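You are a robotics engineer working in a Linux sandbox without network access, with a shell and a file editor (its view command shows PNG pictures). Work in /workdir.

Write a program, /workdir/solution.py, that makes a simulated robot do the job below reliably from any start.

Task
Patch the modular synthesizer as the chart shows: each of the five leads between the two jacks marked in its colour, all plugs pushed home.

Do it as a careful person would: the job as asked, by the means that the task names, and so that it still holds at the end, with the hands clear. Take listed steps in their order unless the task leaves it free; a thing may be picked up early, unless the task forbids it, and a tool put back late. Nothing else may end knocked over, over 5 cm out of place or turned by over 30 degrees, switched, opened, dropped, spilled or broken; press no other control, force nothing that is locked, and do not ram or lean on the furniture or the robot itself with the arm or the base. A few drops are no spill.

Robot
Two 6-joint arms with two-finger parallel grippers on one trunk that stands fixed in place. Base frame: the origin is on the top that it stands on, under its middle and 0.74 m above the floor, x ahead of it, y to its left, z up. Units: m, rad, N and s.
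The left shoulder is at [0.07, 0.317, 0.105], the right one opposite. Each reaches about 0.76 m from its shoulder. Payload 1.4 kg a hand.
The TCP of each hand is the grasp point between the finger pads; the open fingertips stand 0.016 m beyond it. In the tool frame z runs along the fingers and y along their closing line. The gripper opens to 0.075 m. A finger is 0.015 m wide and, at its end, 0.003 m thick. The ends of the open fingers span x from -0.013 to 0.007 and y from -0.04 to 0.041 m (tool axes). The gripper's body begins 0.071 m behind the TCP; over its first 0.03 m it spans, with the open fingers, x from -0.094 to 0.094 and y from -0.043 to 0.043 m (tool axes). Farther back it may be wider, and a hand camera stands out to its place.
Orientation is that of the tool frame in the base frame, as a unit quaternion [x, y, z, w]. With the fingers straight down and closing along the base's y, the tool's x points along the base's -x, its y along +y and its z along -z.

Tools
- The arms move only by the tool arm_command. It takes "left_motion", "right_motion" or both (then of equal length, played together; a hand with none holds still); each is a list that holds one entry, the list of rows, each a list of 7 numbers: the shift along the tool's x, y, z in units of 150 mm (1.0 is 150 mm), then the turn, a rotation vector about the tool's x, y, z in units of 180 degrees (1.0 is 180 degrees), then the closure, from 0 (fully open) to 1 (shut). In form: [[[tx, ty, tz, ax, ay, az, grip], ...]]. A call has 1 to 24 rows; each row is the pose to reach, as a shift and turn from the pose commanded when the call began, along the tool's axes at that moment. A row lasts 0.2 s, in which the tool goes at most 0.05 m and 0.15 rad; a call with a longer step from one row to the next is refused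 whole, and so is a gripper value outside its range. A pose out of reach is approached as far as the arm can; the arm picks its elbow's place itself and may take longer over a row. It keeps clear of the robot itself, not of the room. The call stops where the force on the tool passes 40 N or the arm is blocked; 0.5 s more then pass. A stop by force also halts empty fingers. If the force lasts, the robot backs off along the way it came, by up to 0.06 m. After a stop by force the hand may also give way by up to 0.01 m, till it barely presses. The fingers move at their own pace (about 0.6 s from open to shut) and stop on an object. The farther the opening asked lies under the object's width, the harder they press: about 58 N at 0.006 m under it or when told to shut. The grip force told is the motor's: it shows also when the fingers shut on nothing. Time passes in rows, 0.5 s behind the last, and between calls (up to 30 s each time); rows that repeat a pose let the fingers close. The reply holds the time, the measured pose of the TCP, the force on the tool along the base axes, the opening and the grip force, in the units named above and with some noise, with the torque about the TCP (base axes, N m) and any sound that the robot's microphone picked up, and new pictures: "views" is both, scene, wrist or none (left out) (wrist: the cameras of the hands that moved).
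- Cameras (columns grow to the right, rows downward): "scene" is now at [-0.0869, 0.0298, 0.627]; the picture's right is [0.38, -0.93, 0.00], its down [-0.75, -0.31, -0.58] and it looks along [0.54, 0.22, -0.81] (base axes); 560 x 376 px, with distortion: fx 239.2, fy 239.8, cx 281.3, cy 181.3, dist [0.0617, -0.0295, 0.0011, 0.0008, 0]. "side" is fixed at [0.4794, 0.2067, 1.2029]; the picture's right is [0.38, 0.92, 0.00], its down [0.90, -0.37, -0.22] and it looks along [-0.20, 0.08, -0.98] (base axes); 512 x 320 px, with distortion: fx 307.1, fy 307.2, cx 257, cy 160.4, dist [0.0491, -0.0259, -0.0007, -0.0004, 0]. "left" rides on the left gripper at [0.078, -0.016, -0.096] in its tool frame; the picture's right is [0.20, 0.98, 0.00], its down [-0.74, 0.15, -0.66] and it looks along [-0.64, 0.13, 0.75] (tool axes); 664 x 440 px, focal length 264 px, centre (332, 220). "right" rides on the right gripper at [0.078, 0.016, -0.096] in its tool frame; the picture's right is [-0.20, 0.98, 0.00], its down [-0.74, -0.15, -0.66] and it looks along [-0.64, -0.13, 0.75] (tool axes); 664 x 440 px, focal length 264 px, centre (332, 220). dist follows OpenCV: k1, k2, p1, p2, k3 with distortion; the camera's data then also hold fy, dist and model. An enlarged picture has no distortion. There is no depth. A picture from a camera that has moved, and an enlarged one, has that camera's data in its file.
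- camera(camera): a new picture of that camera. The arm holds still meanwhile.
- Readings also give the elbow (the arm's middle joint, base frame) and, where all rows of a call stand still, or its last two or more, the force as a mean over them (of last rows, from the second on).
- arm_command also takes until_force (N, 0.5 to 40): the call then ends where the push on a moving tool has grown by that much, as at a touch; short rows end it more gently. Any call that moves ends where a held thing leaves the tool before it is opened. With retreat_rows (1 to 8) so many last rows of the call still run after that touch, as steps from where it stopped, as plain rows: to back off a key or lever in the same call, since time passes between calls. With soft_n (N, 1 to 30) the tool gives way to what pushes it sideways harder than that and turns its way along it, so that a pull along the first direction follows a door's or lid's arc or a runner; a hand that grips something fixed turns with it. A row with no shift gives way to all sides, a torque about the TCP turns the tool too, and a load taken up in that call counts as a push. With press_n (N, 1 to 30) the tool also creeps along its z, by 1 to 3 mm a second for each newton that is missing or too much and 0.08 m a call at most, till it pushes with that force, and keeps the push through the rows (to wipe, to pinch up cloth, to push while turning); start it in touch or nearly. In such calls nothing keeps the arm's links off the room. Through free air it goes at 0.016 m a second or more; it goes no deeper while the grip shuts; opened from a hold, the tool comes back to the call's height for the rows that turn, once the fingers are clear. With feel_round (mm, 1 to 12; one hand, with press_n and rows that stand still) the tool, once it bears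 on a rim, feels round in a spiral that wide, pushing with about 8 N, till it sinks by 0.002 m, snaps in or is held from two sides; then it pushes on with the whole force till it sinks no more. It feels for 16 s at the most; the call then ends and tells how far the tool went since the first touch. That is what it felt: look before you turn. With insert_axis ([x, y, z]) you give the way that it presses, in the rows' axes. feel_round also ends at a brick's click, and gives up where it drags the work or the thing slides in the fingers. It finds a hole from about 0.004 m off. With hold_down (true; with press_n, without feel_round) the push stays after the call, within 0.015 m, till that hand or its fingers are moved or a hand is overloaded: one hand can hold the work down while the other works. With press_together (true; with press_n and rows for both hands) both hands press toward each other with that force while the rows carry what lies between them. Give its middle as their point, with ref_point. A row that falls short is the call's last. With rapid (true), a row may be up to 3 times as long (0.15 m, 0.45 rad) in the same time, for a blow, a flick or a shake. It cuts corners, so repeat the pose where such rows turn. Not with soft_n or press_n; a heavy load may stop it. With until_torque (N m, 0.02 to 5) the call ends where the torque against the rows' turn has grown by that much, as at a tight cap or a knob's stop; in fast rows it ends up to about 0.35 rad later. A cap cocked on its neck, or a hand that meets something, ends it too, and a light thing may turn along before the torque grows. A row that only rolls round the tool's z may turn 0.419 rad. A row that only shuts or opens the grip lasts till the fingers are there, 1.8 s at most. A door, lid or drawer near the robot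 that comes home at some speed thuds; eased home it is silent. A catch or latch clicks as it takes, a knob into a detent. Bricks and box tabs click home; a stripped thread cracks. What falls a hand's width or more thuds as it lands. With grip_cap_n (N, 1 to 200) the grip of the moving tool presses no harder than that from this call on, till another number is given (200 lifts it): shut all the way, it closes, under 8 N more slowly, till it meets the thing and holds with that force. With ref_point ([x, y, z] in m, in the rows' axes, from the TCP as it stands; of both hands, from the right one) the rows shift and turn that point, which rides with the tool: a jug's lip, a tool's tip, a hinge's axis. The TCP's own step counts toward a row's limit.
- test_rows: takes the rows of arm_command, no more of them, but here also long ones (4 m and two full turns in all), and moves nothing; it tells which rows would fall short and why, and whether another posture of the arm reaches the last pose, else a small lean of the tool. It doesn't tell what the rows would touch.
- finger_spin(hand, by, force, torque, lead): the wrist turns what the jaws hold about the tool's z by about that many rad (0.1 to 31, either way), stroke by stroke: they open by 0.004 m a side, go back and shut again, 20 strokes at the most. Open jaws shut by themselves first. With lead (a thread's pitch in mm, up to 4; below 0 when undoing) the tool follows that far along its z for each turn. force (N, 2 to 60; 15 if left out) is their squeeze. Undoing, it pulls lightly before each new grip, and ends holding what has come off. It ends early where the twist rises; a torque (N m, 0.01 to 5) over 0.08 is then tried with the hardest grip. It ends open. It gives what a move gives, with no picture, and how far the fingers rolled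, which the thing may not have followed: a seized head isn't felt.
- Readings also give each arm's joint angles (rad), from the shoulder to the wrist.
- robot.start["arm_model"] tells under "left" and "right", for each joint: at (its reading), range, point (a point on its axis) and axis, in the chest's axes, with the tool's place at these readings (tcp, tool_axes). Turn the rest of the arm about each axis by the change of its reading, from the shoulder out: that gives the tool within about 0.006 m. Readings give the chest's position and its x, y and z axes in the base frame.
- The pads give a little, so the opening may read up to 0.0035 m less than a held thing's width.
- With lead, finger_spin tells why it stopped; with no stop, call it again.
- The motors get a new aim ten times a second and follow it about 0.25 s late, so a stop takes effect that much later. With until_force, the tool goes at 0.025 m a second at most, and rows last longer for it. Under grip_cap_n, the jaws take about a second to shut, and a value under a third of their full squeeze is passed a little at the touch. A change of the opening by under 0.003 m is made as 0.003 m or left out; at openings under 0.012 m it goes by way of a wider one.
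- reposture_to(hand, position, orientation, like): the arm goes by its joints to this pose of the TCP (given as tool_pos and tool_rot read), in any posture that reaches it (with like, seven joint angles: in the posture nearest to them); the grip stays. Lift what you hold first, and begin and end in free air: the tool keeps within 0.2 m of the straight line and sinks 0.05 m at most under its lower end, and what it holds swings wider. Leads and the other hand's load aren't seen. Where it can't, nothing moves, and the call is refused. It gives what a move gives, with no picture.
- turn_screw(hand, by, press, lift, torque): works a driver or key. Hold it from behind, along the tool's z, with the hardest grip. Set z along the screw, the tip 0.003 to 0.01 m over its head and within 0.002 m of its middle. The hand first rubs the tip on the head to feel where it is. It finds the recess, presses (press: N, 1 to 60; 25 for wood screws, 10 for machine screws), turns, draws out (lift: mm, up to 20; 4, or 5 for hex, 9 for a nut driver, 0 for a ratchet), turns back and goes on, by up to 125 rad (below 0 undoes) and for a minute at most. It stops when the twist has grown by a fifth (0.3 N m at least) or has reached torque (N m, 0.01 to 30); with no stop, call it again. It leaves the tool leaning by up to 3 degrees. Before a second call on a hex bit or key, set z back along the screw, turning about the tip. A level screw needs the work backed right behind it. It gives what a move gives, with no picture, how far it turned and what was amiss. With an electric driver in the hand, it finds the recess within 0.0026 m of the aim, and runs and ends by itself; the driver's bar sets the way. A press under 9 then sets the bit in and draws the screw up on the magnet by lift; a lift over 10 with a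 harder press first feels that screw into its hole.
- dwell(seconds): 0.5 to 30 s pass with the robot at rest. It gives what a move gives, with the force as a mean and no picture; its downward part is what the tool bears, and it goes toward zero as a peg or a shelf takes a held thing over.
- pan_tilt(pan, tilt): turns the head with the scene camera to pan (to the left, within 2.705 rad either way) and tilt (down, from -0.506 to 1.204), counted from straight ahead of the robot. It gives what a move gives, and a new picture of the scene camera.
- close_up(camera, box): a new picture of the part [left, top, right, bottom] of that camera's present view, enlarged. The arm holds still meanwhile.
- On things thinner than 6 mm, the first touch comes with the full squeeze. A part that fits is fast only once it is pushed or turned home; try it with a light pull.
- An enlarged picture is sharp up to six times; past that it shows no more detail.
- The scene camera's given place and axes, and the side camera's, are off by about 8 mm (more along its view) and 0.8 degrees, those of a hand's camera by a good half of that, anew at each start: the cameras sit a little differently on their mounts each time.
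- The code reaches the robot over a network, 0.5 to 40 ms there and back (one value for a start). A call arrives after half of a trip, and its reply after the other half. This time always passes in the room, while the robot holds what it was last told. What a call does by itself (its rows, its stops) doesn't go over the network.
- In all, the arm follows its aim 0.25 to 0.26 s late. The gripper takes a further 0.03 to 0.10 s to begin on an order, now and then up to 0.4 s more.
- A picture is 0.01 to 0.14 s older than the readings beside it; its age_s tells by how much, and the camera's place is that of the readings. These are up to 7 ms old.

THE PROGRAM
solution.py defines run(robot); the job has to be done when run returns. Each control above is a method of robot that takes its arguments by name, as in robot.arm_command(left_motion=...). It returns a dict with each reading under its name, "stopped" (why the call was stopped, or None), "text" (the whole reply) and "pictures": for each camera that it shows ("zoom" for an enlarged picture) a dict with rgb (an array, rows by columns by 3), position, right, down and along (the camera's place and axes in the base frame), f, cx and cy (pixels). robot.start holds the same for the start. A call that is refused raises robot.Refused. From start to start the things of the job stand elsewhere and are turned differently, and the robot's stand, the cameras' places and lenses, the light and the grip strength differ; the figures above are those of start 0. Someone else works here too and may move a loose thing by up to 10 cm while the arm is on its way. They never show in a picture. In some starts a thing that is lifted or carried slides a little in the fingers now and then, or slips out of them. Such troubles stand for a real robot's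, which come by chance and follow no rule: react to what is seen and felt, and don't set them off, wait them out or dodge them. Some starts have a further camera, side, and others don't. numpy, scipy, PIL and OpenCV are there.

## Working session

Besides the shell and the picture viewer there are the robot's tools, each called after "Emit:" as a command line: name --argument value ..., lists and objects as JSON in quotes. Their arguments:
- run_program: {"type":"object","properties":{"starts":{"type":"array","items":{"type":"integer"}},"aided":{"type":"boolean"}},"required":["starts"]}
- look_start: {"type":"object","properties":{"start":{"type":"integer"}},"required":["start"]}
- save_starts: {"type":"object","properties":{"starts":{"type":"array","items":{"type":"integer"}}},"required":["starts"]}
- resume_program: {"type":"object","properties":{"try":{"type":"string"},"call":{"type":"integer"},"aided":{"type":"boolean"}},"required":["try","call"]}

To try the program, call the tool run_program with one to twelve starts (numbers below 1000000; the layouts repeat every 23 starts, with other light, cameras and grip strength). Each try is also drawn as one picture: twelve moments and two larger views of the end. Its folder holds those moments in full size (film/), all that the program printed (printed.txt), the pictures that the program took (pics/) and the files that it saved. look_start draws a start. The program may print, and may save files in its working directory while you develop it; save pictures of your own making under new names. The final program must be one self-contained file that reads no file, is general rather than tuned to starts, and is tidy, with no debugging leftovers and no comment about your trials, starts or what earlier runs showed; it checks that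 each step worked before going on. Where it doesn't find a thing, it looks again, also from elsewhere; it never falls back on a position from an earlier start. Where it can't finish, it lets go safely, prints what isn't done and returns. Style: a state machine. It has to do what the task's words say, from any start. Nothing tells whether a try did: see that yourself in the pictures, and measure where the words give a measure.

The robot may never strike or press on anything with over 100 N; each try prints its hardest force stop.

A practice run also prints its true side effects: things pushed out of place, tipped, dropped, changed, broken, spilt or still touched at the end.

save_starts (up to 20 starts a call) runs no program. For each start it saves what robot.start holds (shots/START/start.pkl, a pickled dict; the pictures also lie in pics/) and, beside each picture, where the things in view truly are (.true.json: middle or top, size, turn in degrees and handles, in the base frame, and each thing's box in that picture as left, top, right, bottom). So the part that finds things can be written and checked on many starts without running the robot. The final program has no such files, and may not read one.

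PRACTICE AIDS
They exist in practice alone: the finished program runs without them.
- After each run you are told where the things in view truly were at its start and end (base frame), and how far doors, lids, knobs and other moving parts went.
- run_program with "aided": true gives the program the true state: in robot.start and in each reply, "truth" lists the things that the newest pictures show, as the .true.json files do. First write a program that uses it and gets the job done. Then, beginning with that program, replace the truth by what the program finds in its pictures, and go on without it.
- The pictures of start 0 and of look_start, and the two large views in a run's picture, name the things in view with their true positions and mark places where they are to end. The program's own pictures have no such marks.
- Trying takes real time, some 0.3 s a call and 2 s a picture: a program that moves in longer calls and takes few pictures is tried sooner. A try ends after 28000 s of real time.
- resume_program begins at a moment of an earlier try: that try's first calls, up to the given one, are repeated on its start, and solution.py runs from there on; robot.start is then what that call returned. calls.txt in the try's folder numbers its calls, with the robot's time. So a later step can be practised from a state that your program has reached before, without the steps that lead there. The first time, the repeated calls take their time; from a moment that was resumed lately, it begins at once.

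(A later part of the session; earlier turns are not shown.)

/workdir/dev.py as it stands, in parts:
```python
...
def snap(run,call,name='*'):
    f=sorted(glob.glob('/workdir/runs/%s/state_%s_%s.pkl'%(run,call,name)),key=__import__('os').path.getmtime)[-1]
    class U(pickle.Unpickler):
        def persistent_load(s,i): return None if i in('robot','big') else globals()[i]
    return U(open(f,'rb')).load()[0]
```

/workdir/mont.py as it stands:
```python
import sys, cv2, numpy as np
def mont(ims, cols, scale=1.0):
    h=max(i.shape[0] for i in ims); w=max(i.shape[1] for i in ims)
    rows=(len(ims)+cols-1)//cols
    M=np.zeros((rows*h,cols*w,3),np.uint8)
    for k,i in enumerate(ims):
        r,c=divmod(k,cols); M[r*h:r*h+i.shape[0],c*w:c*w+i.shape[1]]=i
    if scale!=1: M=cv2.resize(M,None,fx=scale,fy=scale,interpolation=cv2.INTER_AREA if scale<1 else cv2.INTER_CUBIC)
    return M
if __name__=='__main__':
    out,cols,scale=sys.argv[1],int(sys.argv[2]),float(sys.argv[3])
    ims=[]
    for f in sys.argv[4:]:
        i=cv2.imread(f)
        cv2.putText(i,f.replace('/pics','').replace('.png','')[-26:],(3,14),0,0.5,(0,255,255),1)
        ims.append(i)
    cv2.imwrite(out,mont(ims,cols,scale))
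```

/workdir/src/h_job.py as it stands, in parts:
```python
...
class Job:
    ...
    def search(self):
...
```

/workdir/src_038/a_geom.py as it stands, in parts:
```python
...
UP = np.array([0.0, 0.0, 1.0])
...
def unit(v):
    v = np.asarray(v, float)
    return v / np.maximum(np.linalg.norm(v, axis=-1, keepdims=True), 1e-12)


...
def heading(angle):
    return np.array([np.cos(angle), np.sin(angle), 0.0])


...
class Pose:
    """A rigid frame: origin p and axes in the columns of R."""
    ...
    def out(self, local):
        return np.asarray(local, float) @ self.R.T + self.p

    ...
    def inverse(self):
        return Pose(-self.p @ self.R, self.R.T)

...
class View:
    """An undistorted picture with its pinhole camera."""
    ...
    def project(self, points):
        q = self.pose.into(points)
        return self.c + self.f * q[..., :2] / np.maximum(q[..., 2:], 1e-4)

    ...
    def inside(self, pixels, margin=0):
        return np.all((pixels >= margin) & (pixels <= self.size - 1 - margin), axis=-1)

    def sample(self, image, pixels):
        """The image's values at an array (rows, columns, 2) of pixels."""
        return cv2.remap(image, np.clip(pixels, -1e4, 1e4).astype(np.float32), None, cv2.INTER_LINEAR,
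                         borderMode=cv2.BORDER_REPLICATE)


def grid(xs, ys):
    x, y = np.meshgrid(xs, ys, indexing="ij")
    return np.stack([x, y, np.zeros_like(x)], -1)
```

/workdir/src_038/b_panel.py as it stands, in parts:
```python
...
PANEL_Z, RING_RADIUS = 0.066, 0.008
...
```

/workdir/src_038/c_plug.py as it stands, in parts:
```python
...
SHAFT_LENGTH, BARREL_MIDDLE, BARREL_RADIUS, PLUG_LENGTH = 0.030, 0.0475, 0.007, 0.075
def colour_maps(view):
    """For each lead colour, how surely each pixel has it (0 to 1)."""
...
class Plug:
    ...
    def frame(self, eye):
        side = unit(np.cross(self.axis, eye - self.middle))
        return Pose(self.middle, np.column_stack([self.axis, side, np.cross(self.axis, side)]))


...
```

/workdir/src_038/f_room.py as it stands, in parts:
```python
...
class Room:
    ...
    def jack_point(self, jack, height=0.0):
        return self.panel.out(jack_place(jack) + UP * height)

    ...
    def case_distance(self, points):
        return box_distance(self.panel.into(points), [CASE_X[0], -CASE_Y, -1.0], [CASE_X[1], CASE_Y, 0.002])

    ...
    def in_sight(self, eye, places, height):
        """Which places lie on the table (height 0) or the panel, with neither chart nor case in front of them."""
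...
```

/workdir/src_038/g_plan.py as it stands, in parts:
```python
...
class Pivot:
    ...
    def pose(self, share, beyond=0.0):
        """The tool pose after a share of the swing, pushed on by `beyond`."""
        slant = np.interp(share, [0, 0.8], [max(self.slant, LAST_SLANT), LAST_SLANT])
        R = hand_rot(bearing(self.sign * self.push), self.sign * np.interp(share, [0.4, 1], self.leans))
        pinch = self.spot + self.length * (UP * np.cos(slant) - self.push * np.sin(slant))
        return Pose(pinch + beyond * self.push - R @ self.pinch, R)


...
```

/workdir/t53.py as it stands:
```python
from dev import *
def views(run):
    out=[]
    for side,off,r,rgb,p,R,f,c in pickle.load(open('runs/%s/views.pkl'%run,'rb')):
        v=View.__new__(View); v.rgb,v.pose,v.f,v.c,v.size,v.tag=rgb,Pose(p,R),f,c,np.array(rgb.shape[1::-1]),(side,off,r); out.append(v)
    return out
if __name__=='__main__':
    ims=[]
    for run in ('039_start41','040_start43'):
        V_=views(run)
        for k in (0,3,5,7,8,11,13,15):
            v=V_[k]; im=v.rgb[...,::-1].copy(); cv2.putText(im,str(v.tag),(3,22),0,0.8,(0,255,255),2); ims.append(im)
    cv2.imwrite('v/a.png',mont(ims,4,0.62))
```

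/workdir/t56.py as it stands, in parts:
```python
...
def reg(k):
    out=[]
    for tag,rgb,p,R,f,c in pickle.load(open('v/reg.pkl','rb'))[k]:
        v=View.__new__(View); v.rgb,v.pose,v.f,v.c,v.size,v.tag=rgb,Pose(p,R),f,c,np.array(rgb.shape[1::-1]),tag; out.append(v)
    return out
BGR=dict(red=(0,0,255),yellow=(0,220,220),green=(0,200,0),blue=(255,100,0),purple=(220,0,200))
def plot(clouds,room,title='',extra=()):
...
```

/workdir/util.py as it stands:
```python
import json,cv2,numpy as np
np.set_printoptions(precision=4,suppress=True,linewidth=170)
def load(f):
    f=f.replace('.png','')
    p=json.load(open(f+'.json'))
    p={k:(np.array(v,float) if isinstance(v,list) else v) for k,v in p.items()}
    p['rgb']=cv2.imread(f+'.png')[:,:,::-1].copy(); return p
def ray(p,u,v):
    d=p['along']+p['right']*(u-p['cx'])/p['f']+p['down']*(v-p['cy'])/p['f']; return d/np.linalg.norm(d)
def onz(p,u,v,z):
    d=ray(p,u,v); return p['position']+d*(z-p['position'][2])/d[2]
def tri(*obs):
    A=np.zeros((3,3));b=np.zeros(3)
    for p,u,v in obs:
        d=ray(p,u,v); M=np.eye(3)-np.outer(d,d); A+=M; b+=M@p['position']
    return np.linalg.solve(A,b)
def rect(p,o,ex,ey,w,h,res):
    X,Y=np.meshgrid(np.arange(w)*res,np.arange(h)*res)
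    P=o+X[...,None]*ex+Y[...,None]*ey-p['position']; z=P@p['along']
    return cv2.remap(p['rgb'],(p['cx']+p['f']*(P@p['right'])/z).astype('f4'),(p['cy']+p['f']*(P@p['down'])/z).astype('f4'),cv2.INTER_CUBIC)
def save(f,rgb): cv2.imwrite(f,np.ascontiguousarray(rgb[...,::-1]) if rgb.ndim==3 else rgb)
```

View /workdir/v/a.png

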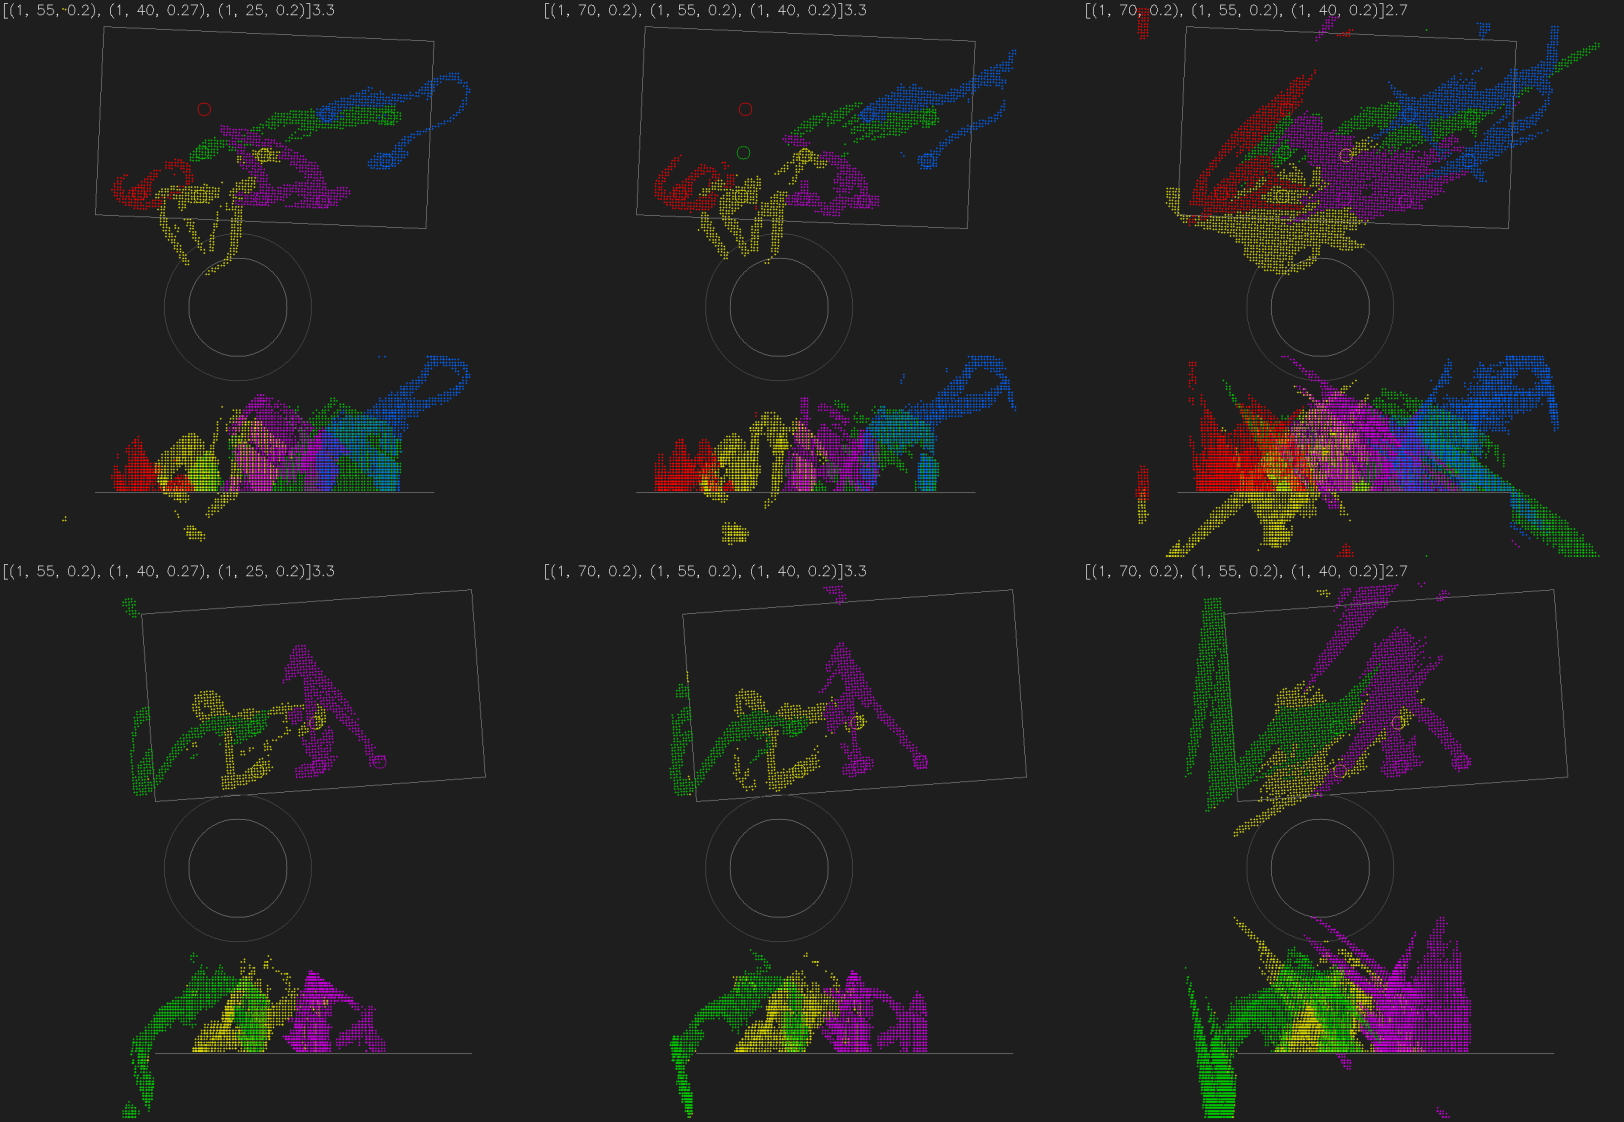

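```bash
cd /workdir; cat > t57.py <<'E'
from t56 import *
CORD_STEP=0.006
def traced_cord(views, colour, start, length, solid):
    maps = [cv2.GaussianBlur(colour_maps(view)[colour], (0, 0), 1.3) for view in views]
    bends = np.array([size * heading(turn) for size, count in ((0, 1), (0.2, 6), (0.42, 10))
                      for turn in np.linspace(0, 2 * np.pi, count, endpoint=False)])[:, :2]
    paths = np.array([[start + offset - CORD_STEP * UP, start + offset] for offset in grid(*[[-0.002, 0, 0.002]] * 2).reshape(-1, 3)])
    gains = np.zeros((len(paths), 1))
    for _ in range(int(length / CORD_STEP)):
        way = unit(paths[:, -1] - paths[:, -2])
        side = unit(np.cross(way, [0.6, 0.7, 0.39]))
        ways = unit(way[:, None] + bends @ np.stack([side, np.cross(way, side)], 1))
        points = paths[:, -1:] + CORD_STEP * ways
        support = sum(view.sample(member, pixels) * view.inside(pixels) for view, member in zip(views, maps) for pixels in [view.project(points)])
        again = np.linalg.norm(points[:, :, None] - paths[:, None, :-3], axis=3).min(axis=2, initial=1.0) < 0.005
        gain = gains[:, -1:] + support * ~again - 1.5 - 4 * np.sum(bends ** 2, axis=1) - 10 * solid(points)
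        order = np.argsort(-gain, axis=None)
        cells = np.round(np.c_[points.reshape(-1, 3) / 0.003, ways.reshape(-1, 3) / 0.4][order])
        i, j = np.unravel_index(order[np.sort(np.unique(cells, axis=0, return_index=True)[1])[:300]], gain.shape)
        paths, gains = np.concatenate([paths[i], points[i, j, None]], 1), np.c_[gains[i], gain[i, j]]
    return paths[0, 1:2 + gains[0].argmax()], np.diff(gains[0])
if __name__=='__main__':
    ims=[]; pics=[]
    for k,(src,c,n) in enumerate((('038_start41',1315,'finish'),('038_start43',725,'search'))):
        room=snap(src,c,n).room; vs=reg(k)
        for sel in ((2,4,6,10,12,14),(1,3,5,9,11,13),(3,5,11,13)):
            t=time.time(); sub=[vs[i] for i in sel]; ex=[]; cl={}
            for j,col in room.seated.items():
                both=list(room.seated.values()).count(col)==2
                path,g=traced_cord(sub,col,room.jack_point(j,0.045),0.2 if both else 0.36,lambda p:(room.case_distance(p)<-0.003)|(p[...,2]<-0.003))
                ex+=[(a,b,BGR[col]) for a,b in zip(path,path[1:])]; cl[col]=np.r_[cl.get(col,np.zeros((0,3))),path]
                if sel[0]==1: print(j,col,len(path),g.round(0).astype(int))
            print(time.time()-t)
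            ims.append(plot(cl,room,str([v.tag for v in sub[:3]]),ex))
            if sel[0]==1:
                for v in (vs[5],vs[6],vs[13]):
                    im=v.rgb[...,::-1].copy()
                    for col,P in cl.items():
                        for u in v.project(P): cv2.circle(im,tuple(np.round(u).astype(int)),1,(255,255,255),-1)
                    pics.append(im)
    cv2.imwrite('v/a.png',mont(ims,3,0.66)); cv2.imwrite('v/b.png',mont(pics,3,0.9))
E
python3 t57.py
```

```text
2.684912919998169
(2, 1) yellow 34 [1 1 1 0 1 1 1 2 2 2 2 3 3 3 3 3 3 3 4 4 4 4 2 2 2 0 1 1 1 1 1 1 1]
(1, 2) yellow 34 [3 2 0 0 1 0 0 1 3 3 2 3 3 3 2 3 3 3 3 3 3 3 3 3 2 1 1 1 1 1 1 1 1]
(3, 2) purple 30 [4 4 1 2 2 3 2 2 2 1 0 1 1 3 2 3 3 4 3 1 3 3 3 3 3 3 1 1 1 0 0 0 0]
(2, 2) purple 30 [4 4 3 3 3 3 3 3 2 2 1 0 1 1 1 1 1 1 1 1 1 1 1 1 1 0 0 0 0 0 0 0 0]
(1, 1) green 15 [ 1  0  0  0  1  1  1  1  1  0  0  0  0  0  0  0  0  0  0  0 -1 -1  0  0  0  0  0  0 -1  0  0  0  0]
(4, 0) green 34 [0 1 0 1 1 1 1 2 2 2 2 2 2 2 1 1 1 2 2 2 2 1 0 0 1 2 1 1 1 0 1 0 0]
(3, 0) blue 34 [2 3 2 2 1 1 1 1 1 1 1 2 1 2 2 2 3 2 2 2 3 3 2 2 2 1 1 1 1 1 1 1 1]
(4, 1) blue 34 [3 3 3 4 3 3 2 3 3 4 3 2 3 3 3 3 3 2 3 2 2 1 1 1 0 0 1 1 1 1 0 2 2]
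(1, 0) red 34 [1 0 1 1 1 1 1 1 1 1 1 1 1 1 1 1 1 1 2 3 3 3 3 3 2 2 3 3 3 4 4 3 3]
(0, 2) red 18 [ 3  1  1  0  0  0  1  1  0  1  0  0  0  0  0  0  0  0 -1 -1 -1 -1 -1 -1 -1 -1 -1 -1 -1 -1  0  0 -1]
2.734999656677246
2.486135244369507
1.7577526569366455
(2, 1) yellow 34 [ 2  3  0  1  1  1  1  1  0  0  1  1  0 -1  0  0  1  1  0  2  3  0  1  2  3  3  3  3  4  4  4  4  3]
(1, 2) yellow 34 [3 3 4 3 3 3 2 1 1 2 2 3 3 3 2 3 4 4 3 2 1 1 1 2 2 2 1 1 1 0 2 3 1]
(3, 2) purple 22 [ 2  2  1  1  1  0  0  0  0  0  0  0  1  1  1  1  1  1  1  1  0  0  0  0 -1 -1 -1 -1 -1 -1 -1 -1 -1]
(2, 2) purple 34 [2 2 2 2 2 2 2 2 2 3 3 3 4 4 4 3 3 3 3 3 3 2 2 2 2 2 2 2 3 3 2 2 3]
(1, 1) green 55 [4 4 3 3 3 3 3 3 3 3 3 3 3 3 3 3 3 3 3 3 3 3 3 3 3 3 3 3 2 2 2 2 2 2 1 1 1 1 1 2 2 2 2 2 1 1 1 1 0 0 1 1 0 0 0 0 0 0 0 0]
1.7707152366638184
1.564173936843872
```

View /workdir/v/a.png

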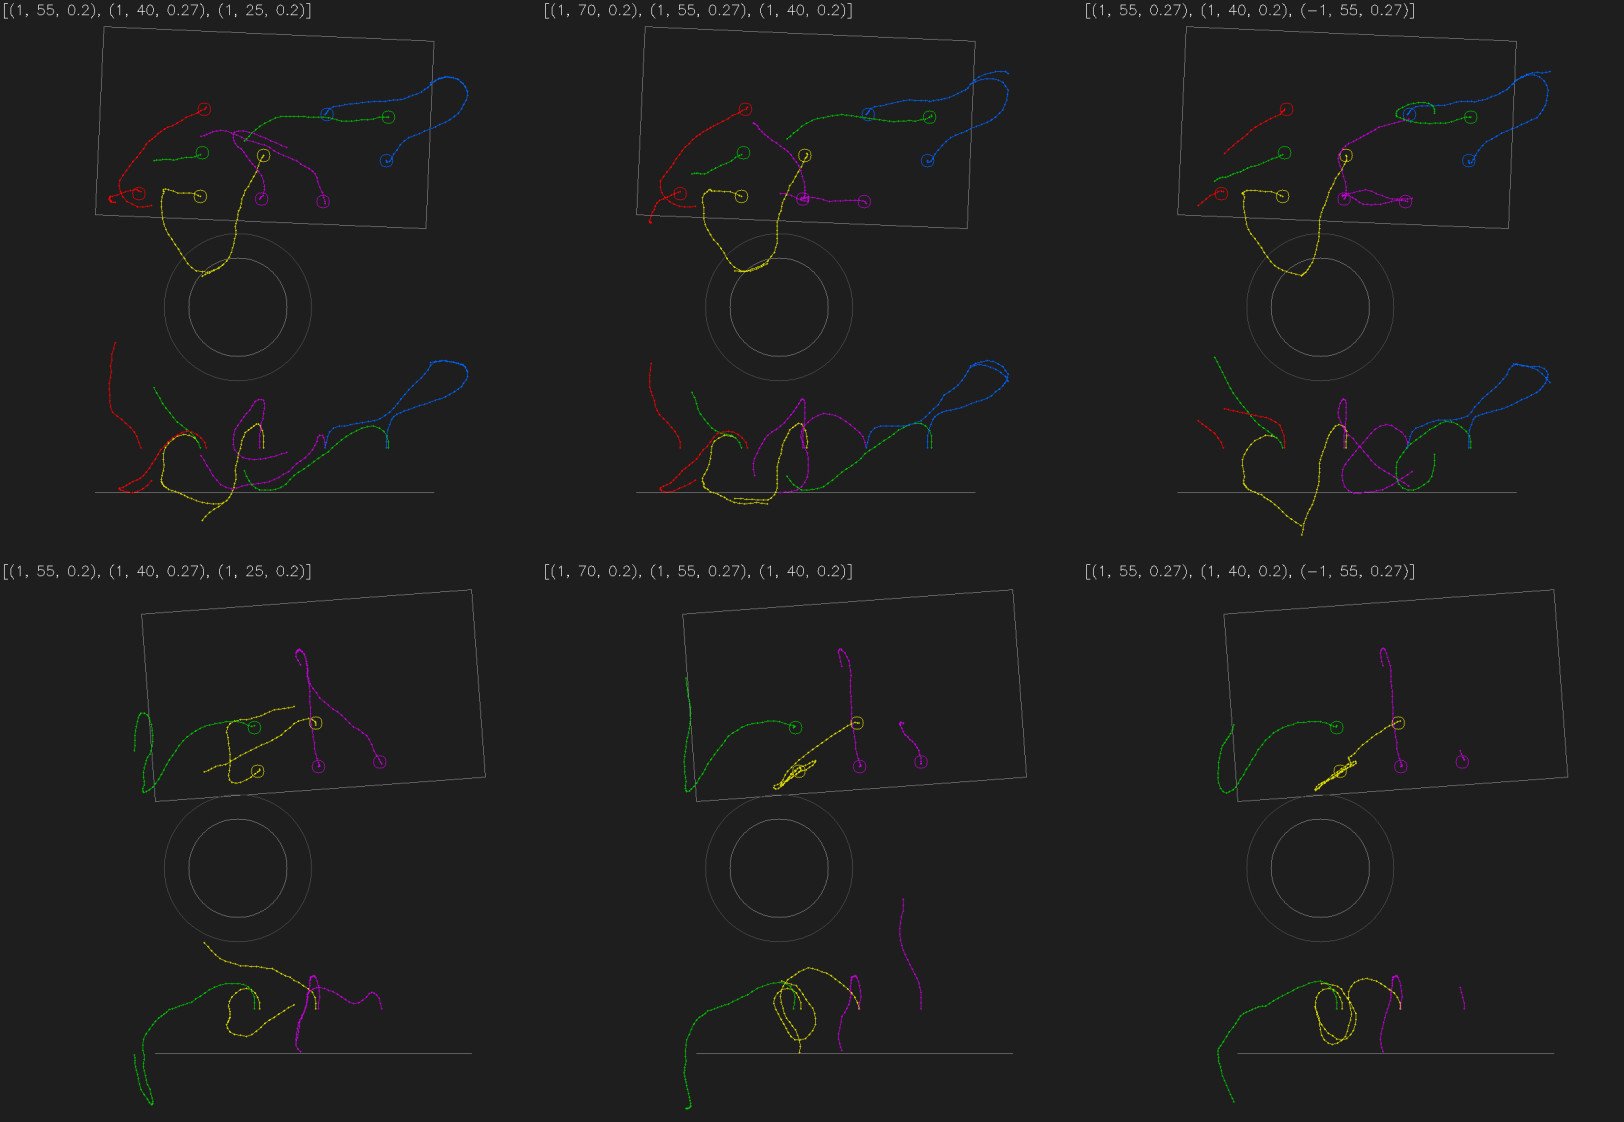

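View /workdir/v/b.png

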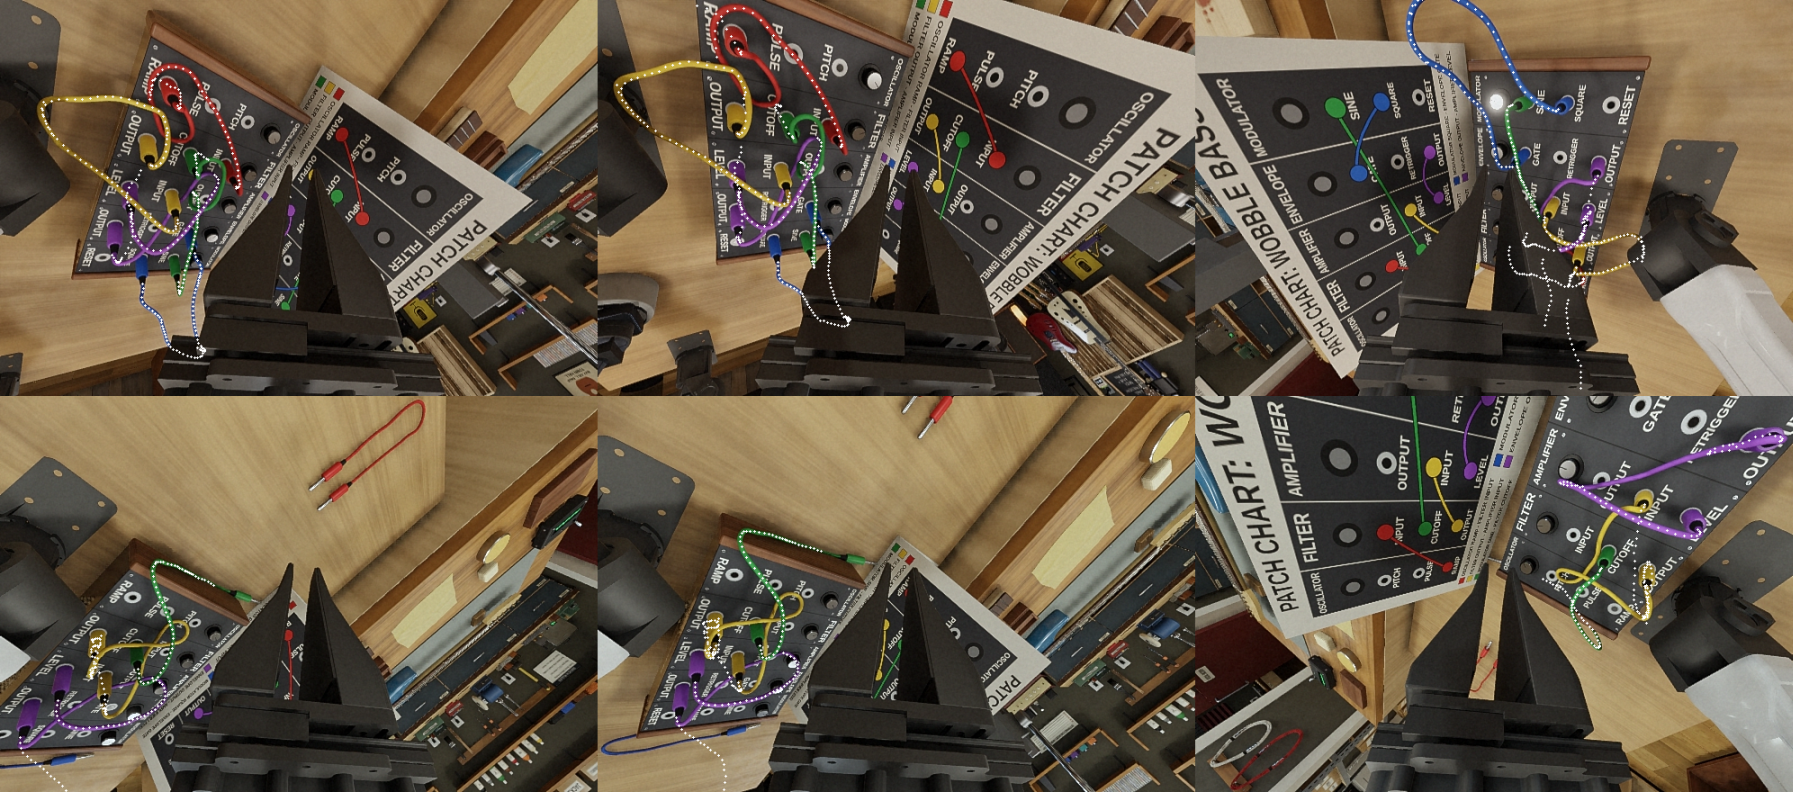

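```bash
cd /workdir; cat > t57.py <<'E'
from t56 import *
CORD_STEP=0.006
def cord_support(view, colour, points, ways):
    sight = unit(points - view.pose.p)
    across = np.cross(ways, sight)
    member, (middle, *flanks) = view.soft[colour], (view.project(points + k * 0.005 * unit(across)) for k in (0, -1, 1))
    ridge = view.sample(member, middle) - 0.45 * sum(view.sample(member, flank) for flank in flanks)
    return (ridge * np.linalg.norm(across, axis=-1) - NEG * view.sample(view.bare, middle)) * view.inside(middle)
def prep(view,arm):
    view.soft={c:cv2.GaussianBlur(m,(0,0),1.0) for c,m in colour_maps(view).items()}
    view.bare=1-np.clip(cv2.GaussianBlur(cv2.dilate(sum(colour_maps(view).values()),np.ones((3,3),np.uint8)),(0,0),1.0),0,1)
    own=copy(view); own.pose=arm.mount
    pts=[(x,y*s,z) for x,y,z in ((0.007,0.010,0.016),(-0.01,0.010,0.016),(0.012,0.028,-0.056),(0.012,0.045,-0.07),(-0.03,0.045,-0.09)) for s in (-1,1)]
    view.hull=cv2.convexHull(own.project(pts).astype(np.int32))
    cv2.fillConvexPoly(view.bare,view.hull,0)
def traced_cord(views, colour, start, length, solid):
    bends = np.array([size * heading(turn) for size, count in ((0, 1), (0.2, 6), (0.42, 10))
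                      for turn in np.linspace(0, 2 * np.pi, count, endpoint=False)])[:, :2]
    paths = np.array([[start + offset - CORD_STEP * UP, start + offset] for offset in grid(*[[-0.002, 0, 0.002]] * 2).reshape(-1, 3)])
    gains = np.zeros((len(paths), 1))
    for _ in range(int(length / CORD_STEP)):
        way = unit(paths[:, -1] - paths[:, -2])
        side = unit(np.cross(way, [0.6, 0.7, 0.39]))
        ways = unit(way[:, None] + bends @ np.stack([side, np.cross(way, side)], 1))
        points = paths[:, -1:] + CORD_STEP * ways
        support = sum(cord_support(view,colour,points,ways) for view in views)/len(views)
        again = np.linalg.norm(points[:, :, None] - paths[:, None, :-3], axis=3).min(axis=2, initial=1.0) < 0.005
        gain = gains[:, -1:] + support * ~again - OFF - BEND * np.sum(bends ** 2, axis=1) - solid(points)
        order = np.argsort(-gain, axis=None)
        cells = np.round(np.c_[points.reshape(-1, 3) / 0.003, ways.reshape(-1, 3) / 0.4][order])
        i, j = np.unravel_index(order[np.sort(np.unique(cells, axis=0, return_index=True)[1])[:400]], gain.shape)
        paths, gains = np.concatenate([paths[i], points[i, j, None]], 1), np.c_[gains[i], gain[i, j]]
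    return paths[0, 1:2 + gains[0].argmax()], np.diff(gains[0])
NEG,OFF,BEND=map(float,sys.argv[1:4]) if len(sys.argv)>3 else (0.5,0.1,0.4)
if __name__=='__main__':
    ims=[]; pics=[]
    for k,(src,c,n) in enumerate((('038_start41',1315,'finish'),('038_start43',725,'search'))):
        room=snap(src,c,n).room; vs=reg(k)
        for v in vs: prep(v,room.arms[0])
        for sel in ((1,3,5,7,9,11,13,15),(1,3,6,9,11,14),(2,4,6,8,10,12)):
            t=time.time(); sub=[vs[i] for i in sel]; ex=[]; cl={}
            for j,col in room.seated.items():
                both=list(room.seated.values()).count(col)==2
                path,g=traced_cord(sub,col,room.jack_point(j,0.045),0.2 if both else 0.36,lambda p:(room.case_distance(p)<-0.003)|(p[...,2]<-0.003))
                ex+=[(a,b,BGR[col]) for a,b in zip(path,path[1:])]; cl[col]=np.r_[cl.get(col,np.zeros((0,3))),path]
                if len(sel)==8: print(j,col,len(path),(g*10).round(0).astype(int))
            print(time.time()-t)
            ims.append(plot(cl,room,str([v.tag for v in sub[:3]]),ex))
            if len(sel)==8:
                for v in (vs[5],vs[6],vs[13]):
                    im=v.rgb[...,::-1].copy(); cv2.polylines(im,[v.hull],True,(0,255,255))
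                    for col,P in cl.items():
                        for u in v.project(P): cv2.circle(im,tuple(np.round(u).astype(int)),1,(255,255,255),-1)
                    pics.append(im)
    cv2.imwrite('v/a.png',np.vstack([cv2.resize(mont(ims,3,0.66),(1620,1122)),cv2.resize(mont(pics,3,0.9),(1620,716))]))
E
python3 t57.py
```

```text
(2, 1) yellow 33 [3 2 2 0 3 3 3 4 5 4 4 5 6 5 5 5 6 6 6 6 6 6 2 2 2 2 2 0 0 0 0 0 0]
(1, 2) yellow 34 [2 1 0 1 2 1 0 1 3 4 4 4 4 5 4 6 5 5 5 5 4 3 3 3 1 1 0 1 0 0 1 1 1]
(3, 2) purple 34 [4 1 6 4 1 1 3 4 5 4 4 3 5 4 3 2 1 1 2 4 4 4 2 3 1 2 1 2 1 1 2 2 2]
(2, 2) purple 34 [5 5 5 5 5 5 4 5 5 5 3 3 4 4 4 4 4 4 4 4 4 3 2 3 3 3 3 2 1 1 1 1 1]
(1, 1) green 34 [ 2 -2 -2 -1 -2  0 -1 -1 -2 -1  0  2  1  2  2  2  2  2  1  1  1  2  3  3  3  2  2  3  4  5  4  5  5]
(4, 0) green 34 [2 1 0 1 2 3 5 5 4 4 3 4 5 3 3 4 5 5 5 4 3 2 2 3 4 4 3 2 2 1 1 1 2]
(3, 0) blue 34 [4 5 5 5 3 2 3 3 3 3 3 4 4 4 4 5 5 5 5 5 5 5 4 4 4 4 2 2 2 2 2 1 1]
(4, 1) blue 34 [3 3 3 4 5 6 6 5 5 7 5 5 5 5 5 5 6 4 4 4 3 2 2 1 1 0 2 2 2 2 2 3 3]
(1, 0) red 34 [ 0 -2 -1  1  1  2  2  3  3  4  4  4  3  3  3  4  4  3  5  5  5  4  4  3  3  4  4  4  5  4  4  3  3]
(0, 2) red 34 [ 1  1 -2  0 -1 -1 -1 -2 -2 -1  0 -1  0 -1  0  1  2  1  2  3  3  4  4  4  4  4  4  3  3  4  4  5  5]
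6.568065404891968
5.866139888763428
6.029289484024048
(2, 1) yellow 4 [ 3  4  4 -2 -2 -2 -1 -2 -1 -1 -1 -1 -1 -1 -1 -1 -2 -1 -1 -2 -1 -1 -2 -2 -2 -1 -1 -2 -1 -1 -1 -1  0]
(1, 2) yellow 32 [ 4  4  4  1  2  4  4  2  1  1  3  5  4  5  5  5  5  4  4  3  3  4  3  3  3  2  2  3  3  1  1 -1 -2]
(3, 2) purple 34 [ 1  1  0  0 -1 -2  0  0  1  2  2  2  3  2  2  3  4  3  2  3  4  6  5  4  4  3  3  3  3  4  4  4  5]
(2, 2) purple 34 [2 2 2 1 3 3 4 5 5 6 6 6 7 7 7 7 6 6 6 5 5 4 4 4 3 3 3 2 4 4 4 4 5]
(1, 1) green 35 [ 5  5  5  6  6  6  5  6  6  5  5  5  5  5  5  5  6  6  6  6  6  6  6  6  6  5  4  4  4  3  4  3  2  1  0 -1  0  0  0  0  0  0  0  0  0  0  0 -1  0  0  0  0  0  0 -1  0 -1 -1  0  0]
4.414619207382202
3.82049560546875
3.798738718032837
```

View /workdir/v/a.png

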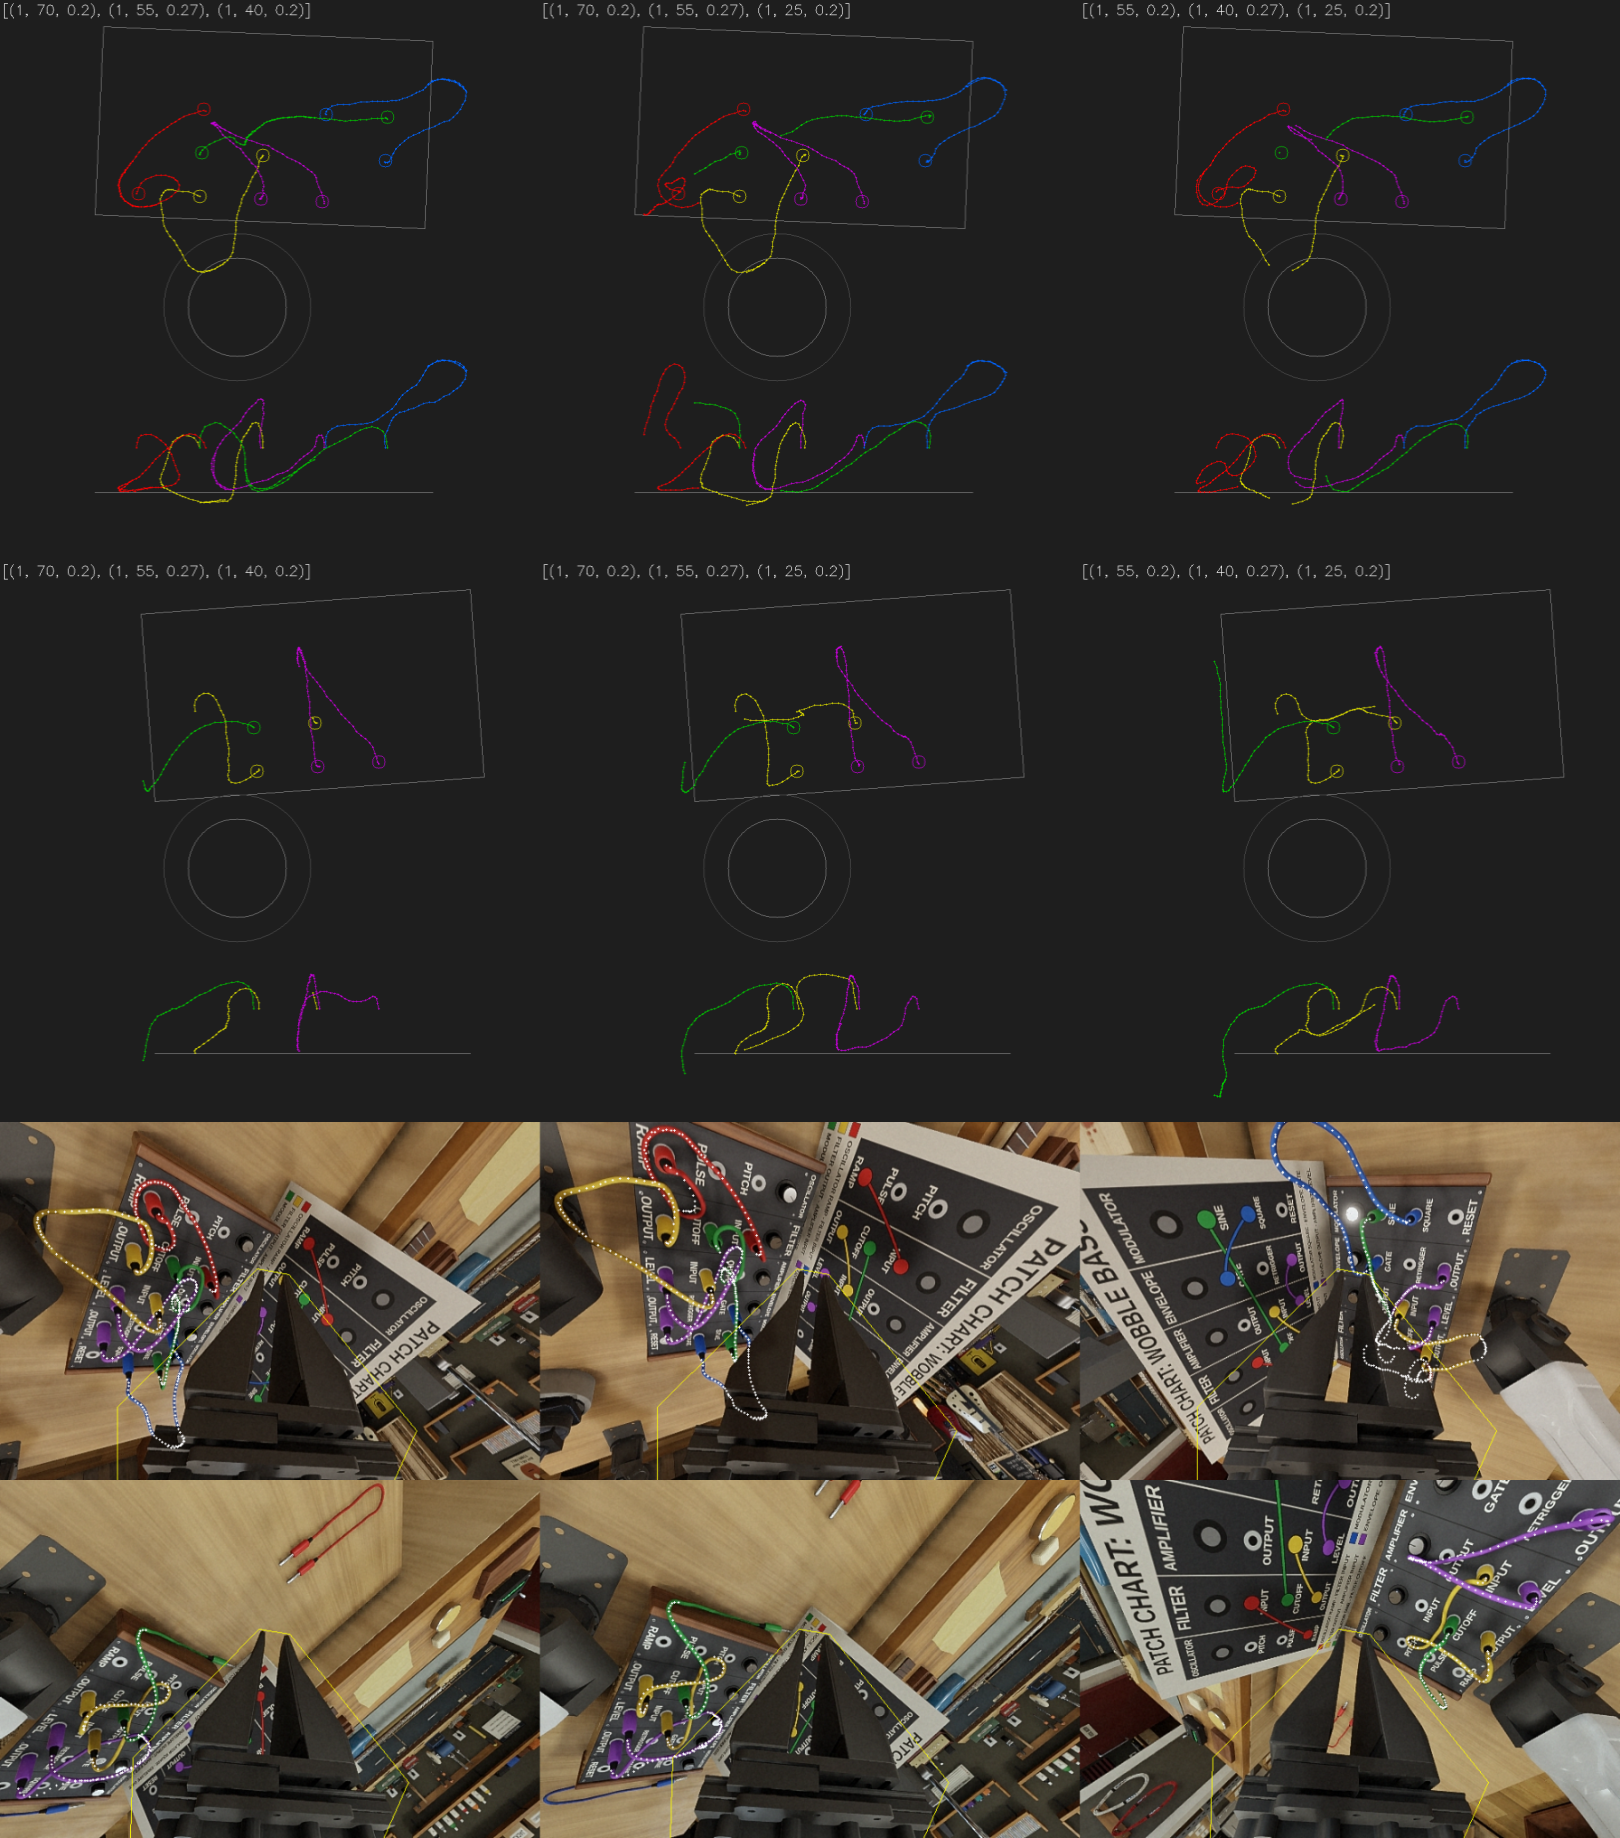

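```bash
cd /workdir; cat > src/ff_cord.py <<'E'


# ------------------------------------------------------------------ tracing cords

# A cord is traced in steps of this length, each of which may bend aside in these ways.
CORD_STEP = 0.006
BENDS = np.array([size * heading(turn)[:2] for size, count in ((0, 1), (0.22, 6), (0.48, 10), (0.8, 12))
                  for turn in np.linspace(0, 2 * np.pi, count, endpoint=False)])
# The outline (x, y, z) of the nearly shut fingers in the tool frame.
SHUT_FINGERS = [(x, side * y, z) for x, y, z in ((0.0, 0.01, 0.016), (0.012, 0.04, -0.07), (-0.03, 0.045, -0.09)) for side in (-1, 1)]


class CordView:
    """A hand's picture as evidence of where cords run; `panel` is where that picture shows the panel."""

    def __init__(self, room, arm, view, panel):
        self.room, self.view = room, view
        self.members = {colour: cv2.GaussianBlur(member, (0, 0), 1.0) for colour, member in colour_maps(view).items()}
        self.bare = 1 - np.minimum(cv2.dilate(sum(self.members.values()), np.ones((3, 3))), 1)
        cv2.fillConvexPoly(self.bare, cv2.convexHull(view.project((view.pose * arm.mount.inverse()).out(SHUT_FINGERS)).astype(np.int32)), 0)
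        view.pose = room.panel * panel.inverse() * view.pose

    def support(self, colour, points, ways):
        """How much the picture speaks for a cord through these points, or against it."""
        view, member = self.view, self.members[colour]
        across = np.cross(ways, unit(points - view.pose.p))
        middle, *flanks = (view.project(points + k * 0.005 * unit(across)) for k in (0, -1, 1))
        ridge = view.sample(member, middle) - 0.45 * sum(view.sample(member, flank) for flank in flanks)
        hidden = (points[..., 2] < PANEL_Z) & self.room.in_sight(view.pose.p, points, PANEL_Z)
        return (ridge * np.linalg.norm(across, axis=-1) - NEG * view.sample(self.bare, middle)) * view.inside(middle) * ~hidden


def traced_cord(room, views, jack, length):
    """Points along the cord of a seated plug, as far as the views bear them out; found by a beam search."""
    starts = room.jack_point(jack, PLUG_LENGTH - SHAFT_LENGTH) + grid(*[[-0.002, 0, 0.002]] * 2).reshape(-1, 1, 3)
    paths, gains = starts + np.outer([-CORD_STEP, 0], UP), np.zeros((len(starts), 1))
    for _ in range(int(length / CORD_STEP)):
        way = unit(paths[:, -1] - paths[:, -2])
        side = unit(np.cross(way, [0.6, 0.7, 0.4]))
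        ways = unit(way[:, None] + BENDS @ np.stack([side, np.cross(way, side)], 1))
        points = paths[:, -1:] + CORD_STEP * ways
        support = np.mean([view.support(room.seated[jack], points, ways) for view in views], axis=0)
        again = np.linalg.norm(points[:, :, None] - paths[:, None, :-3], axis=3).min(axis=2, initial=1.0) < 0.005
        sunk = np.minimum(room.case_distance(points), points[..., 2]) < -0.003
        gain = gains[:, -1:] + support * ~again - OFF - BEND * np.sum(BENDS ** 2, axis=1) - sunk
        order = np.argsort(-gain, axis=None)
        cells = np.round(np.concatenate([points / 0.003, ways / 0.4], 2).reshape(-1, 6)[order])
        i, j = np.unravel_index(order[np.sort(np.unique(cells, axis=0, return_index=True)[1])[:BEAM]], gain.shape)
        paths, gains = np.concatenate([paths[i], points[i, j, None]], 1), np.c_[gains[i], gain[i, j]]
    return paths[0, 1:2 + gains[0].argmax()]
NEG,OFF,BEND,BEAM=0.5,0.1,0.4,300
E
cat > t58.py <<'E'
from dev import *
from t56 import plot,BGR
import t53
D=[]
for run,src,c,n in (('039_start41','038_start41',1315,'finish'),('040_start43','038_start43',725,'search')):
    job=snap(src,c,n); room=job.room; plugs=[(j,room.seated[j]) for j in job.home]; out=[]
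    for side,off,r,rgb,p,R,f,c_ in pickle.load(open('runs/%s/views.pkl'%run,'rb')):
        v=View.__new__(View); v.rgb,v.pose,v.f,v.c,v.size,v.tag=rgb,Pose(p,R),f,c_,np.array(rgb.shape[1::-1]),(side,off,r)
        reg=pickle.load(open('v/reg.pkl','rb'))[len(D)][len(out)]
        panel=v.pose*Pose(reg[2],reg[3]).inverse()*room.panel
        out.append(CordView(room,job.left,v,panel))
    D.append((job,out))
SETS=[(1,3,5,7,9,11,13,15),(1,3,6,9,11,14),(2,4,6,8,10,12),(0,2,4,6,8,10,12,14),(1,4,6,9,12,14)]
def score(draw=False):
    tot=[];ims=[]
    for job,vs in D:
        room=job.room
        for sel in SETS:
            sub=[vs[i] for i in sel]; ex=[]; cl={}; n=0
            for col,js in job.marked.items():
                js=[j for j in js if j in room.seated]
                P=[traced_cord(room,sub,j,0.2 if len(js)==2 else 0.36) for j in js]
                if len(js)==2:
                    d=np.linalg.norm(P[0][:,None]-P[1][None],axis=2); s=np.add.outer(np.arange(len(P[0])),np.arange(len(P[1])))*CORD_STEP
                    n+=bool(((d<0.006)&(abs(s-0.36)<0.04)).any())
                for path in P: ex+=[(a,b,BGR[col]) for a,b in zip(path,path[1:])]; cl[col]=np.r_[cl.get(col,np.zeros((0,3))),path]
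            tot.append(n); ims.append(plot(cl,room,str(sel),ex))
    if draw: cv2.imwrite('v/a.png',mont(ims,5,0.42))
    return tot
if __name__=='__main__':
    for a in sys.argv[1:]:
        NEG,OFF,BEND,BEAM=eval(a); t=time.time(); r=score(True); print(a,r,sum(r),'%.0fs'%(time.time()-t),flush=True)
E
(python3 t58.py 0.5,0.1,0.4,300 0.5,0.1,0.2,300 0.5,0.05,0.2,600 & python3 t58.py 0.3,0.1,0.2,300 0.8,0.05,0.2,300 0.5,0.05,0.1,300; wait)
```

```text
0.3,0.1,0.2,300 [5, 4, 3, 3, 4, 1, 1, 2, 2, 2] 27 75s
0.5,0.1,0.4,300 [5, 4, 3, 3, 4, 1, 1, 2, 2, 2] 27 75s
0.8,0.05,0.2,300 [5, 4, 3, 3, 4, 1, 1, 2, 2, 2] 27 72s
0.5,0.1,0.2,300 [5, 4, 3, 3, 4, 1, 1, 2, 2, 2] 27 72s
0.5,0.05,0.2,600 [5, 4, 3, 3, 4, 1, 1, 2, 2, 2] 27 69s
0.5,0.05,0.1,300 [5, 4, 3, 3, 4, 1, 1, 2, 2, 2] 27 70s
```

```bash
cd /workdir; sed -i 's/NEG,OFF,BEND,BEAM=eval(a)/import dev; dev.NEG,dev.OFF,dev.BEND,dev.BEAM=eval(a)/' t58.py
(python3 t58.py 0.5,0.1,0.2,300 0.5,0.05,0.2,600 0.25,0.1,0.15,600 & python3 t58.py 0.3,0.1,0.2,300 0.8,0.05,0.2,300 0.5,0.05,0.1,300 0.3,0.05,0.05,300; wait)
```

```text
0.3,0.1,0.2,300 [5, 3, 4, 4, 5, 1, 1, 2, 2, 1] 28 75s
0.5,0.1,0.2,300 [5, 3, 3, 4, 4, 1, 1, 1, 2, 1] 25 76s
0.8,0.05,0.2,300 [5, 2, 3, 3, 3, 1, 1, 1, 1, 1] 21 79s
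0.5,0.05,0.1,300 [5, 3, 4, 4, 4, 1, 1, 1, 1, 1] 25 76s
0.5,0.05,0.2,600 [4, 3, 4, 4, 4, 1, 1, 1, 1, 1] 24 154s
0.3,0.05,0.05,300 [5, 3, 3, 4, 3, 1, 1, 1, 1, 1] 23 74s
0.25,0.1,0.15,600 [5, 3, 4, 4, 4, 1, 1, 1, 1, 1] 25 156s
```

```bash
cd /workdir; (python3 t58.py 0.15,0.15,0.4,300 0.3,0.15,0.6,300 0.0,0.2,0.4,300 & python3 t58.py 0.3,0.1,0.8,300 0.15,0.1,0.6,300; sleep 80; python3 t58.py 0.3,0.1,0.4,300;  wait)
```

```text
0.3,0.1,0.8,300 [3, 3, 2, 3, 3, 2, 2, 2, 2, 2] 24 83s
0.15,0.15,0.4,300 [5, 4, 3, 4, 4, 2, 2, 2, 2, 2] 30 84s
0.15,0.1,0.6,300 [3, 3, 4, 4, 3, 2, 2, 2, 2, 2] 27 84s
0.3,0.15,0.6,300 [5, 3, 3, 3, 3, 2, 2, 1, 2, 2] 26 84s
0.0,0.2,0.4,300 [4, 3, 4, 3, 2, 2, 2, 2, 2, 2] 26 80s
0.3,0.1,0.4,300 [5, 3, 4, 4, 4, 2, 1, 2, 2, 2] 29 81s
```

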